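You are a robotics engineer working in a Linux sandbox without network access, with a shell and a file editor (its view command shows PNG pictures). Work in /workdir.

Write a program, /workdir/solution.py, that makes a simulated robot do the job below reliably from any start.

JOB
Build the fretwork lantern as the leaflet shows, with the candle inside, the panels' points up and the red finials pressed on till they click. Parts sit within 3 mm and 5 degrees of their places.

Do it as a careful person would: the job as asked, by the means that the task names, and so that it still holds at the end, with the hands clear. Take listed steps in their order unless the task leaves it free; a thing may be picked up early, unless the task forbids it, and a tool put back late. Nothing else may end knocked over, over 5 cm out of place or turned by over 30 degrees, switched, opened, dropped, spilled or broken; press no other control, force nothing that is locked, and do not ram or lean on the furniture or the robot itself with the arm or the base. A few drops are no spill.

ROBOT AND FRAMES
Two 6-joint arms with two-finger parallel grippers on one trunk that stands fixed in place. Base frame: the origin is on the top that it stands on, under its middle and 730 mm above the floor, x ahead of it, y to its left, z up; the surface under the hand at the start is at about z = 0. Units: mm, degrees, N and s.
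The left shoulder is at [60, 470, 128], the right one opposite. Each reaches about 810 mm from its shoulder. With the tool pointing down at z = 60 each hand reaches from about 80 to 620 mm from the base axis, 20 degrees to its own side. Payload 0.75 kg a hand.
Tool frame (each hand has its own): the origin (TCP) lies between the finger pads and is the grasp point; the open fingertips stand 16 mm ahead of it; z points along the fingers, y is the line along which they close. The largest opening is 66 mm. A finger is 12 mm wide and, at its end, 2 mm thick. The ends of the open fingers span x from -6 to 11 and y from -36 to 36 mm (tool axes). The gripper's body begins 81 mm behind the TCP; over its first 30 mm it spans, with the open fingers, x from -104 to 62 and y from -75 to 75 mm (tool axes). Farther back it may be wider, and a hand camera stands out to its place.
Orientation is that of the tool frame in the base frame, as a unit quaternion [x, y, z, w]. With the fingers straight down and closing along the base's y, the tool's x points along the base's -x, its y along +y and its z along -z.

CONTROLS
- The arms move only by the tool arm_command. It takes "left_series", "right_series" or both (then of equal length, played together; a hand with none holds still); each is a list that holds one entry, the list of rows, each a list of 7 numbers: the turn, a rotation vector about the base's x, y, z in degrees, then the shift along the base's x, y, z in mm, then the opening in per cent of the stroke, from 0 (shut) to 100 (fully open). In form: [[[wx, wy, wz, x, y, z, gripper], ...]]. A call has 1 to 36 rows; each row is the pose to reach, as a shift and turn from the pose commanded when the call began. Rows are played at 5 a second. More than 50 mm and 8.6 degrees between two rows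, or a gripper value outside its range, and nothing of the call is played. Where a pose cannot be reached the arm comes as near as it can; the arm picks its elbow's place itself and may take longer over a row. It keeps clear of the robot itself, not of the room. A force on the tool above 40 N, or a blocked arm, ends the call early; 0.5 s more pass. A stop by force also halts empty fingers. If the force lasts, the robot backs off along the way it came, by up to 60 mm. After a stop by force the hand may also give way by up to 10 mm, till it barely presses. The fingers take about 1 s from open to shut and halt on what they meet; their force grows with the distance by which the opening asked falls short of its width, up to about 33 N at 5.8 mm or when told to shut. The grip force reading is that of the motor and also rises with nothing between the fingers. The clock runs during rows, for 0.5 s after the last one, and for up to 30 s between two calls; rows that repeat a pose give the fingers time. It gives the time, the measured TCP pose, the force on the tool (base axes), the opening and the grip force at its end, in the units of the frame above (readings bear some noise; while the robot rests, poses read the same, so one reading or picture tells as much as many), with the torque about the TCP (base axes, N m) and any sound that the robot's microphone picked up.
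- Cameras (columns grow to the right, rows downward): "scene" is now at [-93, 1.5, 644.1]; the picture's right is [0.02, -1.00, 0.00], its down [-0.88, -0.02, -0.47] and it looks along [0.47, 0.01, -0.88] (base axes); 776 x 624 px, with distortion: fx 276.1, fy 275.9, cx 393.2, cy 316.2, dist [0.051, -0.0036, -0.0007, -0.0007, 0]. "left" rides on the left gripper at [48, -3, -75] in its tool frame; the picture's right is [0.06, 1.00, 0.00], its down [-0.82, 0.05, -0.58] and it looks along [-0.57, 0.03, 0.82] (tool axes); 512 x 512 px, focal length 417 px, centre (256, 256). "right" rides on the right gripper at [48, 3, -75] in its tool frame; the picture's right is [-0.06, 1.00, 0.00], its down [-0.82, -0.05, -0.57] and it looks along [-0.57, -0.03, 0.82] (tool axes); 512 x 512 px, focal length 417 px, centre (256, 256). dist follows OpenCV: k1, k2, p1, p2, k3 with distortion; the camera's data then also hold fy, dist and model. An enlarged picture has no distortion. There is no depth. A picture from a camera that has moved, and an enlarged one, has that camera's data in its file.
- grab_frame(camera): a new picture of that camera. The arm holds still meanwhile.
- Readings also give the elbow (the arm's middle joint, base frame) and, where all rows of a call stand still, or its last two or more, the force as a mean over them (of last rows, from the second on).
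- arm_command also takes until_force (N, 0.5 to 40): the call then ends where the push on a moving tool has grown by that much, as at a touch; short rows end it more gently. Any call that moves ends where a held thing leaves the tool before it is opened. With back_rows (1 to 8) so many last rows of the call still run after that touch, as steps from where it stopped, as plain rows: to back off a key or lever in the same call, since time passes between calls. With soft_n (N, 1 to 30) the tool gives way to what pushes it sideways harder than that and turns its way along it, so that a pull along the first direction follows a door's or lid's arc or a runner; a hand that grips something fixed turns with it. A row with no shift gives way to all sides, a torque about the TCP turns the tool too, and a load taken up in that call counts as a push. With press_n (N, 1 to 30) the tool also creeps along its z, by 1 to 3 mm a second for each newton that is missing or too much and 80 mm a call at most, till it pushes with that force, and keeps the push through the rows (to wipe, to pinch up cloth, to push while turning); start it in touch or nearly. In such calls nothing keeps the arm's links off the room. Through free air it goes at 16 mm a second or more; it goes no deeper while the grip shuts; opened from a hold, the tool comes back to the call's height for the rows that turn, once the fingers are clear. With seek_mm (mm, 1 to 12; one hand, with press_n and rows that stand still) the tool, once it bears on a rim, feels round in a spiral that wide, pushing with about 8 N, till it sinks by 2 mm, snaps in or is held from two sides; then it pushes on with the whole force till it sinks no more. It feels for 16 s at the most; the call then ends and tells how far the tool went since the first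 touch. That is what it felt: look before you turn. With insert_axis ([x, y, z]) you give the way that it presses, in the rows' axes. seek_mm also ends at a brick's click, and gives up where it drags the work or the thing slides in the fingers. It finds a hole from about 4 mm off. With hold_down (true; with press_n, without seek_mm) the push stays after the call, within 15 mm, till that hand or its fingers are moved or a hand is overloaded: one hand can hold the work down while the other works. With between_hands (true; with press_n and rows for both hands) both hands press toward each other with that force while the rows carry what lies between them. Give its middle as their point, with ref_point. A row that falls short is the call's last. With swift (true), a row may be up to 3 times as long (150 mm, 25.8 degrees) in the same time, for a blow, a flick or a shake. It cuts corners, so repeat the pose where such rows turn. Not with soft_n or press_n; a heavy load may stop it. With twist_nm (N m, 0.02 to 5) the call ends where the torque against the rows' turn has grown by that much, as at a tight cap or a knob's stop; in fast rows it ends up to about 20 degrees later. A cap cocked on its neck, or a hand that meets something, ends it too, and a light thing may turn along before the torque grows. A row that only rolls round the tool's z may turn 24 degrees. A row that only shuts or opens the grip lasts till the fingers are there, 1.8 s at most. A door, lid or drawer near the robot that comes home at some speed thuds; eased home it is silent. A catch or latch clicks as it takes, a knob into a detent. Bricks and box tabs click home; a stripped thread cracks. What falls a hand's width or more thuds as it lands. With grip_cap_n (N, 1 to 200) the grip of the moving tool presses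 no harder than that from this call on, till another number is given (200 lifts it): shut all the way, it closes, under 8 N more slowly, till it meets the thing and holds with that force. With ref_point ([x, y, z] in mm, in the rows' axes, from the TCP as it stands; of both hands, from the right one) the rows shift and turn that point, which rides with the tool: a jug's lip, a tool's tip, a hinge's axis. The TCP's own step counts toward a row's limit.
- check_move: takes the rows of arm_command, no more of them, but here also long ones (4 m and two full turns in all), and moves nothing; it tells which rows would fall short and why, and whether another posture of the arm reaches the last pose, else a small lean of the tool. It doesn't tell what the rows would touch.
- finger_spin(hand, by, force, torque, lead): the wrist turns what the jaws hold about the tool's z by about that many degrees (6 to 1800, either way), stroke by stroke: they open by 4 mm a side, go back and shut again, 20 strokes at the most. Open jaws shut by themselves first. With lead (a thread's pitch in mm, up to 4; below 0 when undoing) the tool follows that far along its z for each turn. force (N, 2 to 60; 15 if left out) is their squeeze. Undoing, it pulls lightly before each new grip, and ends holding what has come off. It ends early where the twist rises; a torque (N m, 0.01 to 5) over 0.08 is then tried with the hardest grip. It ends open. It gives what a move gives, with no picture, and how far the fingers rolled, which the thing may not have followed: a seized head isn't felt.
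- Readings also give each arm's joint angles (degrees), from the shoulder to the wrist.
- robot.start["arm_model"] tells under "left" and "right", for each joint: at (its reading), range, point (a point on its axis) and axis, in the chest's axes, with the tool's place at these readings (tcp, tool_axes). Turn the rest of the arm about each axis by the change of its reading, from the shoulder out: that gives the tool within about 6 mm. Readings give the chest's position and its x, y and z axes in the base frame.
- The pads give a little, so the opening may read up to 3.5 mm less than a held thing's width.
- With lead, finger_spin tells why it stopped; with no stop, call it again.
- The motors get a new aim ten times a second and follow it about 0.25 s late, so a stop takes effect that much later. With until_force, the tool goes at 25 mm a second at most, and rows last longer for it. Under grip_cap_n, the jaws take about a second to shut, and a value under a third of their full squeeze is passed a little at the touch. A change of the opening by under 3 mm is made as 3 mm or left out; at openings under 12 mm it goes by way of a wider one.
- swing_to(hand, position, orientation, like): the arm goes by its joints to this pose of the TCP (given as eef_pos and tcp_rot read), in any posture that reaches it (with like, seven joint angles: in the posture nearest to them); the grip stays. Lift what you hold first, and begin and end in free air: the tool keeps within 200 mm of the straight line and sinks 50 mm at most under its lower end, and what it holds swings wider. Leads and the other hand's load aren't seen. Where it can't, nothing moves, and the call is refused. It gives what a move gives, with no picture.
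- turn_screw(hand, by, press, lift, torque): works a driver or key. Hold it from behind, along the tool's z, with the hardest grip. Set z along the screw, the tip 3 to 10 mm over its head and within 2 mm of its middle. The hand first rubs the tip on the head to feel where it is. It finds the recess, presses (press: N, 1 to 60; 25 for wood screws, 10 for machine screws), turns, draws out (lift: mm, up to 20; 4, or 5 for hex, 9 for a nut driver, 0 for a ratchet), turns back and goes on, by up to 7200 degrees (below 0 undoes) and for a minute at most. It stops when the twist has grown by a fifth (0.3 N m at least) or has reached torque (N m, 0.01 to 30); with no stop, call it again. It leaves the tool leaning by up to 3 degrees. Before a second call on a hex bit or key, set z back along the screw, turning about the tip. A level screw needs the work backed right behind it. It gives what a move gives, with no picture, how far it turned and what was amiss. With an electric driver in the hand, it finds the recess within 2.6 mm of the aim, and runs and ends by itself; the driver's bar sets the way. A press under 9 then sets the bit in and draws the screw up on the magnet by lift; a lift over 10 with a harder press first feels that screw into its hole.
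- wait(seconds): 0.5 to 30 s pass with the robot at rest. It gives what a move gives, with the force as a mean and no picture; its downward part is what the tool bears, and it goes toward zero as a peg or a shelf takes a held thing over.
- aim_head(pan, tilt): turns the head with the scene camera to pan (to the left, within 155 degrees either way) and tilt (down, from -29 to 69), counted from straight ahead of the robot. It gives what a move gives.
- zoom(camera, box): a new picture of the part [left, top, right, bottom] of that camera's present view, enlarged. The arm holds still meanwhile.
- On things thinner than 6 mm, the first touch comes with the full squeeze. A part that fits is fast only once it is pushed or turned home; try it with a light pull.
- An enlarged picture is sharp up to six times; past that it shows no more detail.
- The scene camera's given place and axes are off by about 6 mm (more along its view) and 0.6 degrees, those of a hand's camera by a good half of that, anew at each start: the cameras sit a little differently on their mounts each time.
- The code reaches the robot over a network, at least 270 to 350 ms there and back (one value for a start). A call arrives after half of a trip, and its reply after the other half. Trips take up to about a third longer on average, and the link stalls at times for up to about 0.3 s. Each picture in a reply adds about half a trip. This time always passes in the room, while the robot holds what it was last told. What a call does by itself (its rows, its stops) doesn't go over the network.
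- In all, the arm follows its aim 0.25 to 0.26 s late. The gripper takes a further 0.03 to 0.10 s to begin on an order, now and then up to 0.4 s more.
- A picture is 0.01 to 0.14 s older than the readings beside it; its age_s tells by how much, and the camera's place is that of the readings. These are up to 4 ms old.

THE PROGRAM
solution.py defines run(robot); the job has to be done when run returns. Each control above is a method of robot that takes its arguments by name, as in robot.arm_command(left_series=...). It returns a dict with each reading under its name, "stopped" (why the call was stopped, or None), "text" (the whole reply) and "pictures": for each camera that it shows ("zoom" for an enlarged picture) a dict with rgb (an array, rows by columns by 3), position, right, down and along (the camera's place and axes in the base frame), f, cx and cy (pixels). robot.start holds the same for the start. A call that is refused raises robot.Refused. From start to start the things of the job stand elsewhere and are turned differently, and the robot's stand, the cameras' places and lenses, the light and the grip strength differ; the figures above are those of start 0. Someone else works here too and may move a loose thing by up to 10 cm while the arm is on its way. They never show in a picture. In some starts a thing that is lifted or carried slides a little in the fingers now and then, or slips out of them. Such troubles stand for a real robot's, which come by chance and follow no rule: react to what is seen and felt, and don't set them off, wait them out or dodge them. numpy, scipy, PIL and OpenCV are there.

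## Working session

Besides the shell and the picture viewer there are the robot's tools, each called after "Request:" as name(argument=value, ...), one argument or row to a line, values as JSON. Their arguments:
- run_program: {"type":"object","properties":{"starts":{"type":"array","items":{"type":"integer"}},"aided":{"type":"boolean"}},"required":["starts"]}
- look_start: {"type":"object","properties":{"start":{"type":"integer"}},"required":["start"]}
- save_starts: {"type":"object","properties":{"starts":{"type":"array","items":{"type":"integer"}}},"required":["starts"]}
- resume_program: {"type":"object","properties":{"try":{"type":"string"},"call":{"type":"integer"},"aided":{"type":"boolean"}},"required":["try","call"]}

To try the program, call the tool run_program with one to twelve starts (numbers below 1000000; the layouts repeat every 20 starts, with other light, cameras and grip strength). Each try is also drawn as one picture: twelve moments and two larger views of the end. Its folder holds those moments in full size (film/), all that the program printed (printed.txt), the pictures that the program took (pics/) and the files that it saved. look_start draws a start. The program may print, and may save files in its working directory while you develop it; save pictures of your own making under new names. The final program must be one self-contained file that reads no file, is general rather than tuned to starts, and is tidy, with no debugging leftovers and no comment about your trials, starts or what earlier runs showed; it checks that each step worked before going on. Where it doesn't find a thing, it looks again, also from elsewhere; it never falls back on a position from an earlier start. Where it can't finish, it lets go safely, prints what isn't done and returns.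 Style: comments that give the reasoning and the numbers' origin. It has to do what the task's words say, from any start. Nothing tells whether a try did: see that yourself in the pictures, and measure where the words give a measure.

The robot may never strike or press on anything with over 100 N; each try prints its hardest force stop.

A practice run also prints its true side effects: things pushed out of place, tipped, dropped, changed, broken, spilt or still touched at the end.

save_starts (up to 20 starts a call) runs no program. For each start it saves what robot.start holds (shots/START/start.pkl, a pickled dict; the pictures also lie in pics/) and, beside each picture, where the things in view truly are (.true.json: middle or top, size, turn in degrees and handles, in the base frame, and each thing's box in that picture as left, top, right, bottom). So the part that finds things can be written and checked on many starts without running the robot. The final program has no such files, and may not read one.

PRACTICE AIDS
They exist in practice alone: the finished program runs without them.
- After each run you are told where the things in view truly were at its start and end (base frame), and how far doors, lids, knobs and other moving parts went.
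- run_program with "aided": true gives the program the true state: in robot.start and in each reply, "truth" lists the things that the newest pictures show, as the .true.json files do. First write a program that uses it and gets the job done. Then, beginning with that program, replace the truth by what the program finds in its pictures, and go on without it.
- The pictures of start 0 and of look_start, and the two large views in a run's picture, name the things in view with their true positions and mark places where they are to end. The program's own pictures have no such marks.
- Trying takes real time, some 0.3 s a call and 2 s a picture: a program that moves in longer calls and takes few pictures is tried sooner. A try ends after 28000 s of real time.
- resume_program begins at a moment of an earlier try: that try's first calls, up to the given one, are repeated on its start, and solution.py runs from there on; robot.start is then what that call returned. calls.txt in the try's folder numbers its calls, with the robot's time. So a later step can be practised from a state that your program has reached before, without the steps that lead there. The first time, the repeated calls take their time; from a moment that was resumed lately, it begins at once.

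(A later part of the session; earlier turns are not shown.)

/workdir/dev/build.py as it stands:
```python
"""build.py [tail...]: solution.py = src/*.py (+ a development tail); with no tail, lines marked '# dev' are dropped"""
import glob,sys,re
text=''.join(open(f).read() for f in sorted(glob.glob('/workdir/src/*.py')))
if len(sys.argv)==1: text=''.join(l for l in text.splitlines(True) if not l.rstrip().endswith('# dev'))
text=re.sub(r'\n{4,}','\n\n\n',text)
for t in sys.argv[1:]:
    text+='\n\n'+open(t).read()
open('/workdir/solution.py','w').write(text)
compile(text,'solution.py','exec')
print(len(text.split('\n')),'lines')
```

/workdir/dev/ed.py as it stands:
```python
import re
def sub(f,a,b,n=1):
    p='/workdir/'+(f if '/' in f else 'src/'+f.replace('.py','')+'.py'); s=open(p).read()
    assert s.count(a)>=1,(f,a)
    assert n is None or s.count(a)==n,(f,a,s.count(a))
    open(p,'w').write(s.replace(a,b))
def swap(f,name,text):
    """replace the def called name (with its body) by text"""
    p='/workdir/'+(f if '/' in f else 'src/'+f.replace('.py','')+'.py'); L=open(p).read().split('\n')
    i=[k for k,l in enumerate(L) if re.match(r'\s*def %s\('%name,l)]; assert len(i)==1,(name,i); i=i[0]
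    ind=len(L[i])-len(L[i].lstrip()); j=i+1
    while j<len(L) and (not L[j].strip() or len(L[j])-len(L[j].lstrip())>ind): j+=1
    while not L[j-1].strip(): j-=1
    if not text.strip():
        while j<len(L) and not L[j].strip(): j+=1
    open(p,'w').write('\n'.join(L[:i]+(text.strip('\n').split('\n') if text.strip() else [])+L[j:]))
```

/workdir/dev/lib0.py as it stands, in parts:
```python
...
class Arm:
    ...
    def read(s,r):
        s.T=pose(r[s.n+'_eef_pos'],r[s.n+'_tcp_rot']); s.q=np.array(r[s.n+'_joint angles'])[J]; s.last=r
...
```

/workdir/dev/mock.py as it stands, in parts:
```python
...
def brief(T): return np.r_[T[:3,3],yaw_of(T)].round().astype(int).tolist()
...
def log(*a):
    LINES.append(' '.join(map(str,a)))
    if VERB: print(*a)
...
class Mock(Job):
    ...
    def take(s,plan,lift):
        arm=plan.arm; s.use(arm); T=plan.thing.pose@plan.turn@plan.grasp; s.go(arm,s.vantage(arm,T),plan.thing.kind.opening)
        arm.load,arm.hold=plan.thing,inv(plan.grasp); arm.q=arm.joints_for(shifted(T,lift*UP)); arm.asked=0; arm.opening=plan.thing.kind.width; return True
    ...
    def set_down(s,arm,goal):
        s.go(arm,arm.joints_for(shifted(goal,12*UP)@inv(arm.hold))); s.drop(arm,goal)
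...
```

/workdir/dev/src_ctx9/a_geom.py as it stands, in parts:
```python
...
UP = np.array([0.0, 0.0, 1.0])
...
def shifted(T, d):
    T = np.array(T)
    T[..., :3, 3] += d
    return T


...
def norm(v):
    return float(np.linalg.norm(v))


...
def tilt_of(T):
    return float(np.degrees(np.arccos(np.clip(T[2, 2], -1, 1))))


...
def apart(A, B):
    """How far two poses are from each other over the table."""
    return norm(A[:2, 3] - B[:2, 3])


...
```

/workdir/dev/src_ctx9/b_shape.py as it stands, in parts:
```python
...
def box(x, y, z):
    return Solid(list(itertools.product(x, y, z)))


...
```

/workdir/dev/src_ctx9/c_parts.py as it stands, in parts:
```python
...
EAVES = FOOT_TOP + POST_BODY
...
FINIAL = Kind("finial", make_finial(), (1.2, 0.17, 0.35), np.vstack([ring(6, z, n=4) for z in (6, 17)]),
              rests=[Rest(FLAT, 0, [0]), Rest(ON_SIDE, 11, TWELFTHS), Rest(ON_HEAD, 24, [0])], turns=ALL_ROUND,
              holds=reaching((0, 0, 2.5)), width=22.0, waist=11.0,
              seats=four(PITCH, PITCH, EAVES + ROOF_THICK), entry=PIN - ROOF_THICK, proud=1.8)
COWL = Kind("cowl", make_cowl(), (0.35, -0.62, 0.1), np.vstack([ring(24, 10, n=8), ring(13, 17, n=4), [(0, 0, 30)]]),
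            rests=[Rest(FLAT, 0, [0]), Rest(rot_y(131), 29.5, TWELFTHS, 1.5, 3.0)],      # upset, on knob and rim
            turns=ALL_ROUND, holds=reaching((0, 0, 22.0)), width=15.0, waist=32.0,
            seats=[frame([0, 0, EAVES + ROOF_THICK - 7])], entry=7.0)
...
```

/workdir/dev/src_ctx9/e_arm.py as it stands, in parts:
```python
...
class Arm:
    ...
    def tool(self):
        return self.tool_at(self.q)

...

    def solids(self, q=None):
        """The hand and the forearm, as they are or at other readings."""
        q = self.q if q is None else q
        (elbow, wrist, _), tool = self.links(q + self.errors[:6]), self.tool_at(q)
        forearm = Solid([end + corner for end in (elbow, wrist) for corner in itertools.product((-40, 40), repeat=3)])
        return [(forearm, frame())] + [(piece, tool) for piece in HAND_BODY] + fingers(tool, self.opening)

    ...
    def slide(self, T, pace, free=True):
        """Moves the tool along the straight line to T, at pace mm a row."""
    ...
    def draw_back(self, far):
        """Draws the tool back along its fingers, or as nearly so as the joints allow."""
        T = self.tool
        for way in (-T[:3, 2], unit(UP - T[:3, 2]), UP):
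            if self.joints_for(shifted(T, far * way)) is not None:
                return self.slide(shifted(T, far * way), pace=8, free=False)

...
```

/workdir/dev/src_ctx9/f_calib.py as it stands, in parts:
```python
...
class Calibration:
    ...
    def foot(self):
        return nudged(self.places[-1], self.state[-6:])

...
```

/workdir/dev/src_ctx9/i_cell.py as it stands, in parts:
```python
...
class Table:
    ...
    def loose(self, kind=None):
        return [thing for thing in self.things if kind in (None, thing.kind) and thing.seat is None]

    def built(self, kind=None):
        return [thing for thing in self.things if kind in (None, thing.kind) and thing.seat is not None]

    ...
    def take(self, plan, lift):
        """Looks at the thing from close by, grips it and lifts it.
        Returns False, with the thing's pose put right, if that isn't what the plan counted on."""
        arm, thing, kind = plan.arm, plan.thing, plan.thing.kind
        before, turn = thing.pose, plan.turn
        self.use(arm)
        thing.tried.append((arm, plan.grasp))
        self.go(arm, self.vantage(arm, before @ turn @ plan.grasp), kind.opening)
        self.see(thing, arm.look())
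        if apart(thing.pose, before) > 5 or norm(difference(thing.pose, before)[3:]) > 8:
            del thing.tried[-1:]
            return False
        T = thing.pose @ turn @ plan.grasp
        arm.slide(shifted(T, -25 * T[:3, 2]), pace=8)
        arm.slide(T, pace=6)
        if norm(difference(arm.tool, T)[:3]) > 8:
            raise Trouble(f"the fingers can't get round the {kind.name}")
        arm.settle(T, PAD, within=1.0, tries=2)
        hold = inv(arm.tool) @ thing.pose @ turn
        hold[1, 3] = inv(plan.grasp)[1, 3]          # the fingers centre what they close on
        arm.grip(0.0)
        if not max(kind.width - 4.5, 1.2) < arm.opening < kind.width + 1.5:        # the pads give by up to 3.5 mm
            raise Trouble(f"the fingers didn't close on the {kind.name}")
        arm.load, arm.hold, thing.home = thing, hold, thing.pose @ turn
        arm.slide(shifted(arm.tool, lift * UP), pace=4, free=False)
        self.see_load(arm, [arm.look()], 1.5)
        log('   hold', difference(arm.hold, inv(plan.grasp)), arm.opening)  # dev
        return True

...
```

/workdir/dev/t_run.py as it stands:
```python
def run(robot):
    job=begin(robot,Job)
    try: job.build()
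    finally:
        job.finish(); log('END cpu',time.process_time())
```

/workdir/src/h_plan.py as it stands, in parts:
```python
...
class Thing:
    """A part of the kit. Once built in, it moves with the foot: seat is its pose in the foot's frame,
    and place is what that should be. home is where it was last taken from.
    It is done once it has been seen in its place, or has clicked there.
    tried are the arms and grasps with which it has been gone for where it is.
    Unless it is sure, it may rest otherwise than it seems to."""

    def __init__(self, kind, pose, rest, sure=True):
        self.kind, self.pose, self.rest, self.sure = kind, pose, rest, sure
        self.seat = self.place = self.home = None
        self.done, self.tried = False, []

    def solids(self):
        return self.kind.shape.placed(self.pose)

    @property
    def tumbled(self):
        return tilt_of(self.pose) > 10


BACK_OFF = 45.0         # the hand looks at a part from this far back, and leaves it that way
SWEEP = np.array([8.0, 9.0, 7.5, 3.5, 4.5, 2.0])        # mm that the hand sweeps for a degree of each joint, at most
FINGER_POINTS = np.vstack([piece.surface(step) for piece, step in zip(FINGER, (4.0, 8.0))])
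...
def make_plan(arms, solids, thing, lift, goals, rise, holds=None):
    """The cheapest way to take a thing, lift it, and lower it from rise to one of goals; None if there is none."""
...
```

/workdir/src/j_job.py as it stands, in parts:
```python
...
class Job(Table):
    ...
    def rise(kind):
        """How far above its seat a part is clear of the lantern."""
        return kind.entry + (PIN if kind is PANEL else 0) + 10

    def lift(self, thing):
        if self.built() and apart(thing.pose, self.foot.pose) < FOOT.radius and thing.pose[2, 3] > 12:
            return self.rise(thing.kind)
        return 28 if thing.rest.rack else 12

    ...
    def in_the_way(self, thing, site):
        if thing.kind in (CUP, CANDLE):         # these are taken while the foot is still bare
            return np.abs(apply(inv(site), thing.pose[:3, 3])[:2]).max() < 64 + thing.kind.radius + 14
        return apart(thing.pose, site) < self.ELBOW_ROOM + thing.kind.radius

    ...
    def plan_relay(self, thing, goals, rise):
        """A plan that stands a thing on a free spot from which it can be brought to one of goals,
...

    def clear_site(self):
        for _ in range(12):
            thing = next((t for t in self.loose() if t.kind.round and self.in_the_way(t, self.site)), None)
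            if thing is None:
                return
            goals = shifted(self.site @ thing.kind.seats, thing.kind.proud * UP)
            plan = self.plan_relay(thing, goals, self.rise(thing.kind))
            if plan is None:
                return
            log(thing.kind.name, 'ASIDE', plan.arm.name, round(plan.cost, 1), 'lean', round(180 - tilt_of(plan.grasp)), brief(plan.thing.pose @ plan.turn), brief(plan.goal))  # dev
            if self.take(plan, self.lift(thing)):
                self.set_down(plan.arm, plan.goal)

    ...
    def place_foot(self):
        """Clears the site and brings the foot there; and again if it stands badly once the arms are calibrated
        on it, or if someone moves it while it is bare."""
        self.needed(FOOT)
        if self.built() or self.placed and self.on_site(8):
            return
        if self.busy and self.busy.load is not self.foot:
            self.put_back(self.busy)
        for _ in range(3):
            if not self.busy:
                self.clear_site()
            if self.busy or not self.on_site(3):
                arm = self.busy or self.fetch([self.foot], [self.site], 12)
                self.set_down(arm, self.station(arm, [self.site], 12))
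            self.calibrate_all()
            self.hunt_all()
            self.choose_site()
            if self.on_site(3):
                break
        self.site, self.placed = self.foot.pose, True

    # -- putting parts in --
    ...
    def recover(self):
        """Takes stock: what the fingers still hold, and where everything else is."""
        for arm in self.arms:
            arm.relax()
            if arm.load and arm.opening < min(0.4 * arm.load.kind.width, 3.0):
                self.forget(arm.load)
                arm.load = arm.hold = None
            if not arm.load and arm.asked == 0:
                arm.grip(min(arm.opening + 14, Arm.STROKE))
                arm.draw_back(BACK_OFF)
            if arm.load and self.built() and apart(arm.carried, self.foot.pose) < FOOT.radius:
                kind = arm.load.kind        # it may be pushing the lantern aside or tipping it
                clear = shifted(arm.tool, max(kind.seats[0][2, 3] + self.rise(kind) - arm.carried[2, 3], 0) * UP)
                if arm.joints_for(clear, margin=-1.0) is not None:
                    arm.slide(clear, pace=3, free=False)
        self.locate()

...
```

```bash
cd /workdir; cat dev/t_waist.py; cat runs/039_*/printed.txt | cut -c1-330 | head -50; cat runs/040_*/printed.txt | cut -c1-330 | head -30
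```

```text
def log(*a): pass
def run(robot):
    import re
    n="right"; a=Arm(robot,n)
    start=frame(robot.start[n+"_eef_pos"],Rotation.from_quat(robot.start[n+"_tcp_rot"]).as_matrix())
    for rest in ((-20,140,0,50,60),(0,120,0,55,60),(17,107,0,55,60),(30,100,0,50,60),(45,60,0,70,60),(0,60,0,90,60),(-30,90,0,90,60),(-50,120,0,90,60),(-12,20,0,40,60),
                 (33,101,50,81,0),(33,110,75,80,0),(20,130,80,70,0),(5,140,60,60,0),(45,85,70,90,0)):
        W=np.r_[64,68,72,np.arange(74,90,1.0),np.arange(90,130,4.0)]
        rows=[np.r_[np.roll(difference(a.forward(np.r_[w,rest]),start),3),50].tolist() for w in W]
        try: t=robot.check_move(**{n+"_series":[rows]})["text"]
        except robot.Refused as e: t='REFUSED '+str(e)
        k=re.search(r'row (\d+)',t)
        e,w,T=a.links(np.r_[W[int(k.group(1))-1] if k else 90,rest])
        print(rest,W[int(k.group(1))-1] if k else None,e.round(),w.round(),T[:3,3].round(),t[:170].replace('\n',' | '))
(-20, 140, 0, 50, 60) 78.0 [  50. -516.  430.] [ 104. -262.  280.] [ 112. -228.   84.] right hand would fall short: row 8, 9, 10, 11, 12, 13, 14, 15, 16, 17, 18, 19, 20, 21, 22, 23, 24, 25, 26, 27, 28, 29 (row 8: the arm would meet the robot's body; short b
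(0, 120, 0, 55, 60) 78.0 [  72. -412.  428.] [ 126. -158.  278.] [ 130. -141.   79.] right hand would fall short: row 8, 9, 10, 11, 12, 13, 14, 15, 16, 17, 18, 19, 20, 21, 22, 23, 24, 25, 26, 27, 28, 29 (row 8: the arm would meet the robot's body; short b
(17, 107, 0, 55, 60) 78.0 [  90. -329.  398.] [142. -85. 230.] [142. -82.  30.] right hand would fall short: row 8, 9, 10, 11, 12, 13, 14, 15, 16, 17, 18, 19, 20, 21, 22, 23, 24, 25, 26, 27, 28, 29 (row 8: the arm would meet the robot's body; short b
(30, 100, 0, 50, 60) 78.0 [ 102. -273.  358.] [150. -48. 165.] [150. -48. -34.] right hand would fall short: row 8, 9, 10, 11, 12, 13, 14, 15, 16, 17, 18, 19, 20, 21, 22, 23, 24, 25, 26, 27, 28, 29 (row 8: the arm would meet the robot's body; short b
(45, 60, 0, 70, 60) 78.0 [ 113. -221.  298.] [173.  62. 221.] [177.  79.  22.] right hand would fall short: row 8, 9, 10, 11, 12, 13, 14, 15, 16, 17, 18, 19, 20, 21, 22, 23, 24, 25, 26, 27, 28, 29 (row 8: the arm would meet the robot's body; short b
(0, 60, 0, 90, 60) 78.0 [  72. -412.  428.] [ 126. -158.  578.] [147. -60. 405.] right hand would fall short: row 8, 9, 10, 11, 12, 13, 14, 15, 16, 17, 18, 19, 20, 21, 22, 23, 24, 25, 26, 27, 28, 29 (row 8: the arm would meet the robot's body; short b
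(-30, 90, 0, 90, 60) 78.0 [  40. -566.  418.] [  94. -312.  568.] [ 114. -215.  395.] right hand would fall short: row 8, 9, 10, 11, 12, 13, 14, 15, 16, 17, 18, 19, 20, 21, 22, 23, 24, 25, 26, 27, 28, 29 (row 8: the arm would meet the robot's body; short b
(-50, 120, 0, 90, 60) 79.0 [  23. -658.  366.] [  77. -381.  469.] [  90. -314.  281.] right hand would fall short: row 9, 10, 11, 12, 13, 14, 15, 16, 17, 18, 19, 20, 21, 22, 23, 24, 25, 26, 27, 28, 29 (row 9: the arm would meet the robot's body; short by 6
(-12, 20, 0, 40, 60) 64.0 [  58. -474.  434.] [  76. -436.  731.] [ 142. -303.  865.] right hand would fall short: row 1, 2, 3, 4, 5, 6, 7, 8, 9, 10, 11, 12, 13, 14, 15, 16, 17, 18, 19, 20, 21, 22, 23, 24, 25, 26, 27, 28, 29 (row 1: the arm is stretched; s
(33, 101, 50, 81, 0) 72.0 [ 126. -267.  347.] [193. -62. 139.] [ 29. -78.  26.] right hand would fall short: row 3, 4, 5, 6, 7, 8, 9, 10, 11, 12, 13, 14, 15, 16, 17, 18, 19, 20, 21, 22, 23, 24, 25, 26, 27, 28, 29 (row 3: the arm would meet the robot'
(33, 110, 75, 80, 0) 68.0 [ 140. -272.  347.] [ 208. -105.  108.] [ 24. -52.  49.] right hand would fall short: row 2, 3, 4, 5, 6, 7, 8, 9, 10, 11, 12, 13, 14, 15, 16, 17, 18, 19, 20, 21, 22, 23, 24, 25, 26, 27, 28, 29 (row 2: the arm would meet the rob
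(20, 130, 80, 70, 0) 78.0 [  93. -315.  390.] [ 124. -168.  130.] [ -55. -124.   54.] right hand would fall short: row 8, 9, 10, 11, 12, 13, 14, 15, 16, 17, 18, 19, 20, 21, 22, 23, 24, 25, 26, 27, 28, 29 (row 8: the arm would meet the robot's body; short b
(5, 140, 60, 60, 0) 78.0 [  78. -386.  422.] [ 114. -218.  176.] [ -36. -200.   45.] right hand would fall short: row 8, 9, 10, 11, 12, 13, 14, 15, 16, 17, 18, 19, 20, 21, 22, 23, 24, 25, 26, 27, 28, 29 (row 8: the arm would meet the robot's body; short b
(45, 85, 70, 90, 0) 68.0 [ 155. -234.  298.] [241. -21. 105.] [51.  8. 53.] right hand would fall short: row 2, 3, 4, 5, 6, 7, 8, 9, 10, 11, 12, 13, 14, 15, 16, 17, 18, 19, 20, 21, 22, 23, 24, 25, 26, 27, 28, 29 (row 2: the arm would meet the robcat: 'runs/039_*/printed.txt': No such file or directory
```

```bash
cd /workdir; python3 - <<'EOF'
import pickle,glob
f=sorted(glob.glob('shots/*/start.pkl'))[0]
d=pickle.load(open(f,'rb'))
for j in d['arm_model']['right'].items(): print(j)
print([k for k in d])
print(d['text'][:1500] if 'text' in d else '')
EOF
grep -l "no clear posture\|another posture" runs/*/printed.txt | head; grep -h "joints allow" -r runs/042_start60/*.txt | head -2
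```

```text
('at', [50.63, 8.96, 0.0, 81.2, -0.04, 90.92, 50.15])
('range', [[-175.0, 175.0], [-104.0, 70.0], [0.0, 0.0], [2.0, 178.0], [-175.0, 175.0], [-105.0, 126.0], [-175.0, 175.0]])
('point', [[60.0, -470.0, -48.0], [60.0, -470.0, 0.0], [60.0, -470.0, 0.0], [127.0, -388.4, 287.1], [253.8, -233.8, 286.5], [317.3, -156.5, 286.2], [316.1, -158.1, 181.5]])
('axis', [[0.0, 0.0, 1.0], [-0.7731, 0.6343, 0.0], [0.0, 0.0, 0.0], [-0.7731, 0.6343, 0.0], [0.6343, 0.7731, -0.0028], [-0.7731, 0.6343, -0.0007], [-0.0115, -0.0151, -0.9998]])
('slides', [False, False, False, False, False, False, False])
('tcp', [315.0, -159.5, 86.5])
('tool_axes', [[-0.9999, -0.0075, 0.0108], [-0.0077, 0.9999, -0.015], [-0.0107, -0.0151, -0.9998]])
['stopped', 'text', 'clock', 'left_eef_pos', 'left_tcp_rot', 'left_wrist_force', 'left_torque', 'left_opening', 'left_grasp_force', 'left_joint angles', 'left_elbow', 'right_eef_pos', 'right_tcp_rot', 'right_wrist_force', 'right_torque', 'right_opening', 'right_grasp_force', 'right_joint angles', 'right_elbow', 'chest position', 'chest axes', 'head pan, tilt', 'pictures', 'arm_model']
clock: 0.0
left_eef_pos: [316.9, 157.0, 275.1]
left_tcp_rot: [0.002, 1.0, 0.009, -0.007]
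left_wrist_force: [-0.3, 0.1, -0.4]
left_torque: [-0.02, -0.01, -0.02]
left_opening: 66.1
left_grasp_force: 0.1
left_joint angles: [50.6, 11.1, 0.0, 66.7, 0.0, 103.5, 50.3]
left_elbow: [134.0, 380.0, 411.0]
right_eef_pos: [314.8, -159.4, 214.2]
right_tcp_rot: [-0.004, 1.0, -0.008, -0.005]
right_wrist_force: [0.1, 0.2, -0.3]
right_torque: [0.01, -0.01, 0.0]
right_opening: 66.1
right_grasp_force: 0.1
right_joint angles: [50.6, 9.0, 0.0, 81.2, 0.0, 90.9, 50.1]
right_elbow: [126.8, -388.0, 415.0]
chest position: [0.1, 0.2, 128.1]
chest axes: [[1.0, 0.0004, 0.0], [-0.0004, 1.0, 0.0], [0.0, 0.0, 1.0]]
head pan, tilt: [1.3, 62.1]
runs/034_start15/printed.txt
runs/044_start3/printed.txt
```

```bash
cd /workdir; tail -n +2 runs/034_start15/printed.txt | cut -c1-420
```

```text
right [-69. -99.  25.] [ 0.  0. -1.] [109.  17. 107.   0.  55. -71.] right hand would fall short: row 1 (row 1: the arm would meet the robot's body; short by 261.0 mm and 114.0 degrees; no clear posture reaches the last pose from here)
right [-69. -99.  25.] [ 0.  0. -1.] [109.  17. 107.   0.  55.  19.] right hand would fall short: row 1 (row 1: the arm would meet the robot's body; short by 264.0 mm and 57.0 degrees; no clear posture reaches the last pose from here)
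right [-69. -99.  25.] [-0.5   0.   -0.87] [  94.   18.  114.   39.   53. -110.] right hand would fall short: row 1 (row 1: the arm would meet the robot's body; short by 168.0 mm and 74.0 degrees; no clear posture reaches the last pose from here)
right [-69. -99.  25.] [-0.66 -0.24 -0.71] [  89.   28.  103.   44.   74. -133.] right hand would fall short: row 1 (row 1: the arm would meet the robot's body; short by 262.0 mm and 104.0 degrees; no clear posture reaches the last pose from here)
right [-69. -99.  25.] [-0.78 -0.28 -0.56] [  86.   33.  101.   50.   81. -138.] right hand would fall short: row 1 (row 1: the arm would meet the robot's body; short by 262.0 mm and 104.0 degrees; no clear posture reaches the last pose from here)
right [-69. -99.  25.] [-0.61  0.35 -0.71] [  91.   13.  131.   79.   38. -125.] right hand would fall short: row 1 (row 1: the arm would meet the robot's body; short by 178.0 mm and 66.0 degrees; no clear posture reaches the last pose from here)
right [-69. -99.  25.] [ 0.    0.71 -0.71] [ 119.    8.  139. -110.   22.  134.] right hand would fall short: row 1 (row 1: the arm would meet the robot's body; short by 285.0 mm and 69.0 degrees; no clear posture reaches the last pose from here)
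right [  10. -275.   25.] [ 0.  0. -1.] [104. -14. 148.   0.  46.  14.] right hand would fall short: row 1 (row 1: the arm would meet the robot's body; short by 184.0 mm and 39.0 degrees; no clear posture reaches the last pose from here; it does with the tool turned by [0.0, 30.0, 0.0] degrees about the base axes)
right [  10. -275.   25.] [ 0.  0. -1.] [104. -14. 148.   0.  46. -76.] right hand would fall short: row 1 (row 1: the arm would meet the robot's body; short by 182.0 mm and 77.0 degrees; no clear posture reaches the last pose from here; it does with the tool turned by [0.0, 30.0, -1.0] degrees about the base axes)
right [  10. -275.   25.] [-0.5   0.   -0.87] [  76.   -8.  150.   37.   53. -131.] every row is in reach
right [  10. -275.   25.] [-0.71  0.   -0.71] [  65.    1.  149.   46.   62. -149.] right hand would fall short: row 1 (row 1: joint 6 at its end (1 is at the shoulder); short by 147.0 mm and 62.0 degrees; another posture of the arm reaches the last pose)
left [ 23. 234.  35.] [ 0.  0. -1.] [  99.   -9.  140.    0.   48. -133.] left hand would fall short: row 1 (row 1: the arm would meet the robot's body; short by 122.0 mm and 41.0 degrees; no clear posture reaches the last pose from here; it does with the tool turned by [-18.0, 24.0, 0.0] degrees about the base axes)
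left [ 23. 234.  35.] [ 0.  0. -1.] [ 99.  -9. 140.   0.  48.  47.] left hand would fall short: row 1 (row 1: the arm would meet the robot's body; short by 122.0 mm and 17.0 degrees; no clear posture reaches the last pose from here; it does with the tool turned by [-18.0, 24.0, 0.0] degrees about the base axes)
left [ 85. 226.  35.] [ 0.  0. -1.] [ 84.  -7. 139.   0.  49. 122.] left hand would fall short: row 1 (row 1: the arm would meet the robot's body; short by 51.0 mm and 5.0 degrees; no clear posture reaches the last pose from here; it does with the tool turned by [-9.0, 12.0, 0.0] degrees about the base axes)
left [ 85. 226.  35.] [ 0.  0. -1.] [ 84.  -7. 139.   0.  49. -58.] left hand would fall short: row 1 (row 1: the arm would meet the robot's body; short by 44.0 mm and 19.0 degrees; no clear posture reaches the last pose from here; it does with the tool turned by [-9.0, 12.0, 0.0] degrees about the base axes)
left [ 85. 226.  35.] [-0.2  -0.16 -0.97] [ 73. -10. 144.  21.  43. -84.] every row is in reach
left [ 31. 296.  35.] [ 0.  0. -1.] [ 99. -21. 151.   0.  49. 137.] left hand would fall short: row 1 (row 1: the arm would meet the robot's body; short by 98.0 mm and 11.0 degrees; no clear posture reaches the last pose from here; it does with the tool turned by [4.0, 30.0, 0.0] degrees about the base axes)
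left [ 93. 288.  35.] [ 0.  0. -1.] [  80.  -19.  150.    0.   49. -152.] left hand would fall short: row 1 (row 1: joint 6 at its end (1 is at the shoulder); short by 54.0 mm and 21.0 degrees; no clear posture reaches the last pose from here; it does with the tool turned by [-15.0, 2.0, 0.0] degrees about the base axes)
```

```bash
cd /workdir; cat > /tmp/e.py <<'EOF'
exec(open('/workdir/dev/ed.py').read())
swap('j_job','clear_site','''
    def is_shut_in(self, thing):
        """Whether the lantern, once it stands, will keep the hands from a part that they must lean over it to take."""
        solids = self.solids(but=[self.foot] + [other for other in self.loose() if other.kind.round])
        tower = [(box((-72, 72), (-72, 72), (0, EAVES + 45)), self.site)]
        plans = [make_plan(self.arms, solids + more, thing, 12, [thing.pose], 12) for more in ([], tower)]
        return plans[0] and (plans[1] is None or plans[1].cost > plans[0].cost + 2 * self.RELAY)

    def clear_site(self):
        for _ in range(12):
            things = (t for t in self.loose() if t.kind.round and (
                self.in_the_way(t, self.site) or t.kind in (FINIAL, COWL) and self.is_shut_in(t)))
            plan = next(filter(None, (self.plan_relay(t, shifted(self.site @ t.kind.seats, t.kind.proud * UP),
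                                                      self.rise(t.kind)) for t in things)), None)
            if plan is None:
                return
            log(plan.thing.kind.name, 'ASIDE', plan.arm.name, round(plan.cost, 1), 'lean', round(180 - tilt_of(plan.grasp)), brief(plan.thing.pose @ plan.turn), brief(plan.goal))  # dev
            if self.take(plan, self.lift(plan.thing)):
                self.set_down(plan.arm, plan.goal)
''')
sub('j_job','''        self.site, self.placed = self.foot.pose, True
''','''        self.site = self.foot.pose
        self.clear_site()
        self.placed = True
''')
sub('i_cell','''        arm.slide(shifted(arm.tool, lift * UP), pace=4, free=False)
        self.see_load''','''        if arm.by_mast:
            arm.draw_back(BACK_OFF)
        else:
            arm.slide(shifted(arm.tool, lift * UP), pace=4, free=False)
        self.see_load''')
sub('e_arm','''    def solids(self, q=None):''','''    @property
    def by_mast(self):
        """Whether the tool is where the robot keeps it from rising, for the sake of its own body, as check_move tells.
        The way back along the fingers stays open."""
        return norm(self.tool[:2, 3]) < 110 and self.tool[2, 3] < 80

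    def solids(self, q=None):''')
sub('j_job','''            if arm.load and self.built() and apart(arm.carried''','''            if arm.by_mast:
                arm.draw_back(BACK_OFF)
            if arm.load and self.built() and apart(arm.carried''')
EOF
python3 /tmp/e.py; (OMP_NUM_THREADS=1 python3 dev/mock.py 10 3 7 8 > /tmp/m1.txt 2>&1 & OMP_NUM_THREADS=1 python3 dev/mock.py 17 2 11 14 > /tmp/m2.txt 2>&1; wait); cat /tmp/m1.txt /tmp/m2.txt | grep -v "^     -"
```

```text
10 site [260, 40, 0, 70] [inf, 7.6, 17.6] foot [246, 8, 0, -93] site [260, 40, 0, -110] [4.9, 6.9, 16.9] foot [260, 40, 0, -110] 6/30s   
     fin+L:6.9/30 fooR:0.0/0 cupR:2.8/30 canL:0.0/0 posL:0.1/0 posL:0.1/0 posL:0.0/0 posL:1.0/10 panL:0.6/10 panL:0.3/10 panL:0.5/0 panL:0.9/10 rooR:0.2/0 finR:0.3/0 finL:0.3/0 finR:4.3/38 cowR:0.2/10 
3 site [260, 50, 0, 70] [inf, 8.3, 18.3] foot [228, 40, 0, -85] site [260, 50, 0, -110] [5.3, 7.3, 17.3] foot [260, 50, 0, -110] 6/24s   
     fooR:0.0/0 cupR:1.0/20 canR:0.1/0 posL:0.0/0 posL:0.1/0 posL:0.0/0 posL:0.9/0 panL:0.5/10 panL:0.3/10 panL:0.5/0 panL:0.7/10 rooR:0.2/0 finR:2.4/30 finR:2.7/30 finR:5.8/45 cowR:2.7/30 
7 site [260, 50, 0, 70] [inf, 8.6, 18.6] foot [175, -36, 0, 37] site [260, 50, 0, -110] [5.6, 7.6, 17.6] foot [260, 50, 0, -110] 5/21s   
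     fooR:0.2/0 cupR:0.1/0 canR:1.0/20 posL:0.0/0 posL:0.1/0 posL:0.0/0 posL:0.9/0 panL:0.5/10 panL:0.3/10 panL:0.5/0 panL:0.7/10 rooR:0.2/0 finR:3.6/38 finR:5.7/45 finL:6.9/51 cowR:0.4/10 
8 site [250, 50, 0, 70] [inf, 6.3, 16.3] foot [345, 14, 0, 114] site [250, 50, 0, -110] [3.8, 5.9, 15.8] foot [250, 50, 0, -110] 4/21s   
     fooR:0.0/0 cupR:2.1/30 canR:0.1/0 posL:0.1/0 posL:0.1/0 posL:0.1/0 posL:0.7/10 panL:0.5/10 panL:0.2/10 panL:0.5/0 panL:0.8/0 rooR:0.2/0 finR:0.3/0 finR:1.4/20 finL:2.3/30 cowR:0.3/10 
17 site [260, 50, 0, 80] [inf, 7.8, 17.7] foot [228, 48, 0, -88] site [260, 50, 0, -100] [5.1, 7.2, 17.1] foot [260, 50, 0, -100] 6/28s   
     fin+R:7.1/30 fooL:0.0/0 cupL:0.0/0 canL:0.0/0 posL:0.0/0 posL:0.1/0 posL:0.0/0 posL:0.8/0 panL:0.5/0 panL:0.3/10 panL:0.5/0 panL:0.7/10 rooR:0.1/0 finR:0.4/0 finR:2.4/30 finR:7.5/51 cowR:0.4/10 
2 site [270, 60, 0, 80] [inf, 9.6, 19.6] foot [163, 17, 0, 131] site [270, 60, 0, -100] [4.3, 6.3, 16.3] foot [270, 60, 0, -100] 6/31s   
     fin+L:5.0/10 fooL:0.4/10 cupR:0.3/10 canL:0.1/0 posL:0.0/0 posL:0.1/0 posL:0.0/0 posL:0.5/0 panL:0.5/0 panL:0.3/10 panL:0.3/10 panL:0.5/10 rooR:0.2/0 finL:0.5/0 finR:2.4/30 finR:3.8/38 cowR:0.9/20 
11 site [160, 190, 0, 80] [inf, 14.1, 23.7] foot [419, -57, 0, -92] site [160, 190, 0, 80] [10.8, 12.8, 22.4] foot [160, 190, 0, 80] 5/28s   
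     fooL:1.3/20 cupL:0.2/0 canL:5.2/45 posL:0.3/10 posL:1.0/20 posL:0.0/0 posL:0.1/0 panL:2.5/20 panL:0.5/10 panL:0.3/10 panL:0.3/10 roo*R:9.8/0 rooL:3.1/10 finL:1.2/20 finR:6.8/51 finR:2.7/30 cowR:6.8/51 
14 site [260, 50, 0, 70] [7.7, 6.5, 16.5] foot [318, 47, 0, -3] site [260, 50, 0, 160] [3.5, 5.5, 15.5] foot [260, 50, 0, 160] 5/23s  [('cowl', 1)] 
     fooL:0.1/0 cupR:0.1/0 canR:4.1/38 posL:0.3/10 posL:0.0/0 posL:0.1/0 posL:0.1/0 panL:0.7/10 panL:0.5/10 panL:0.3/10 panL:0.5/0 rooR:0.2/0 finR:0.7/10 finR:0.5/0 finR:2.5/30 cowR:0.4/10 
```

```bash
cd /workdir; python3 dev/build.py && python3 dev/lint.py -a; python3 dev/build.py dev/common.py dev/t_run.py
```

```text
2281 lines
attribute? 135 hull.equations
attribute? 136 hull.simplices
attribute? 135 hull.equations
unused: []
long: []
2383 lines
```

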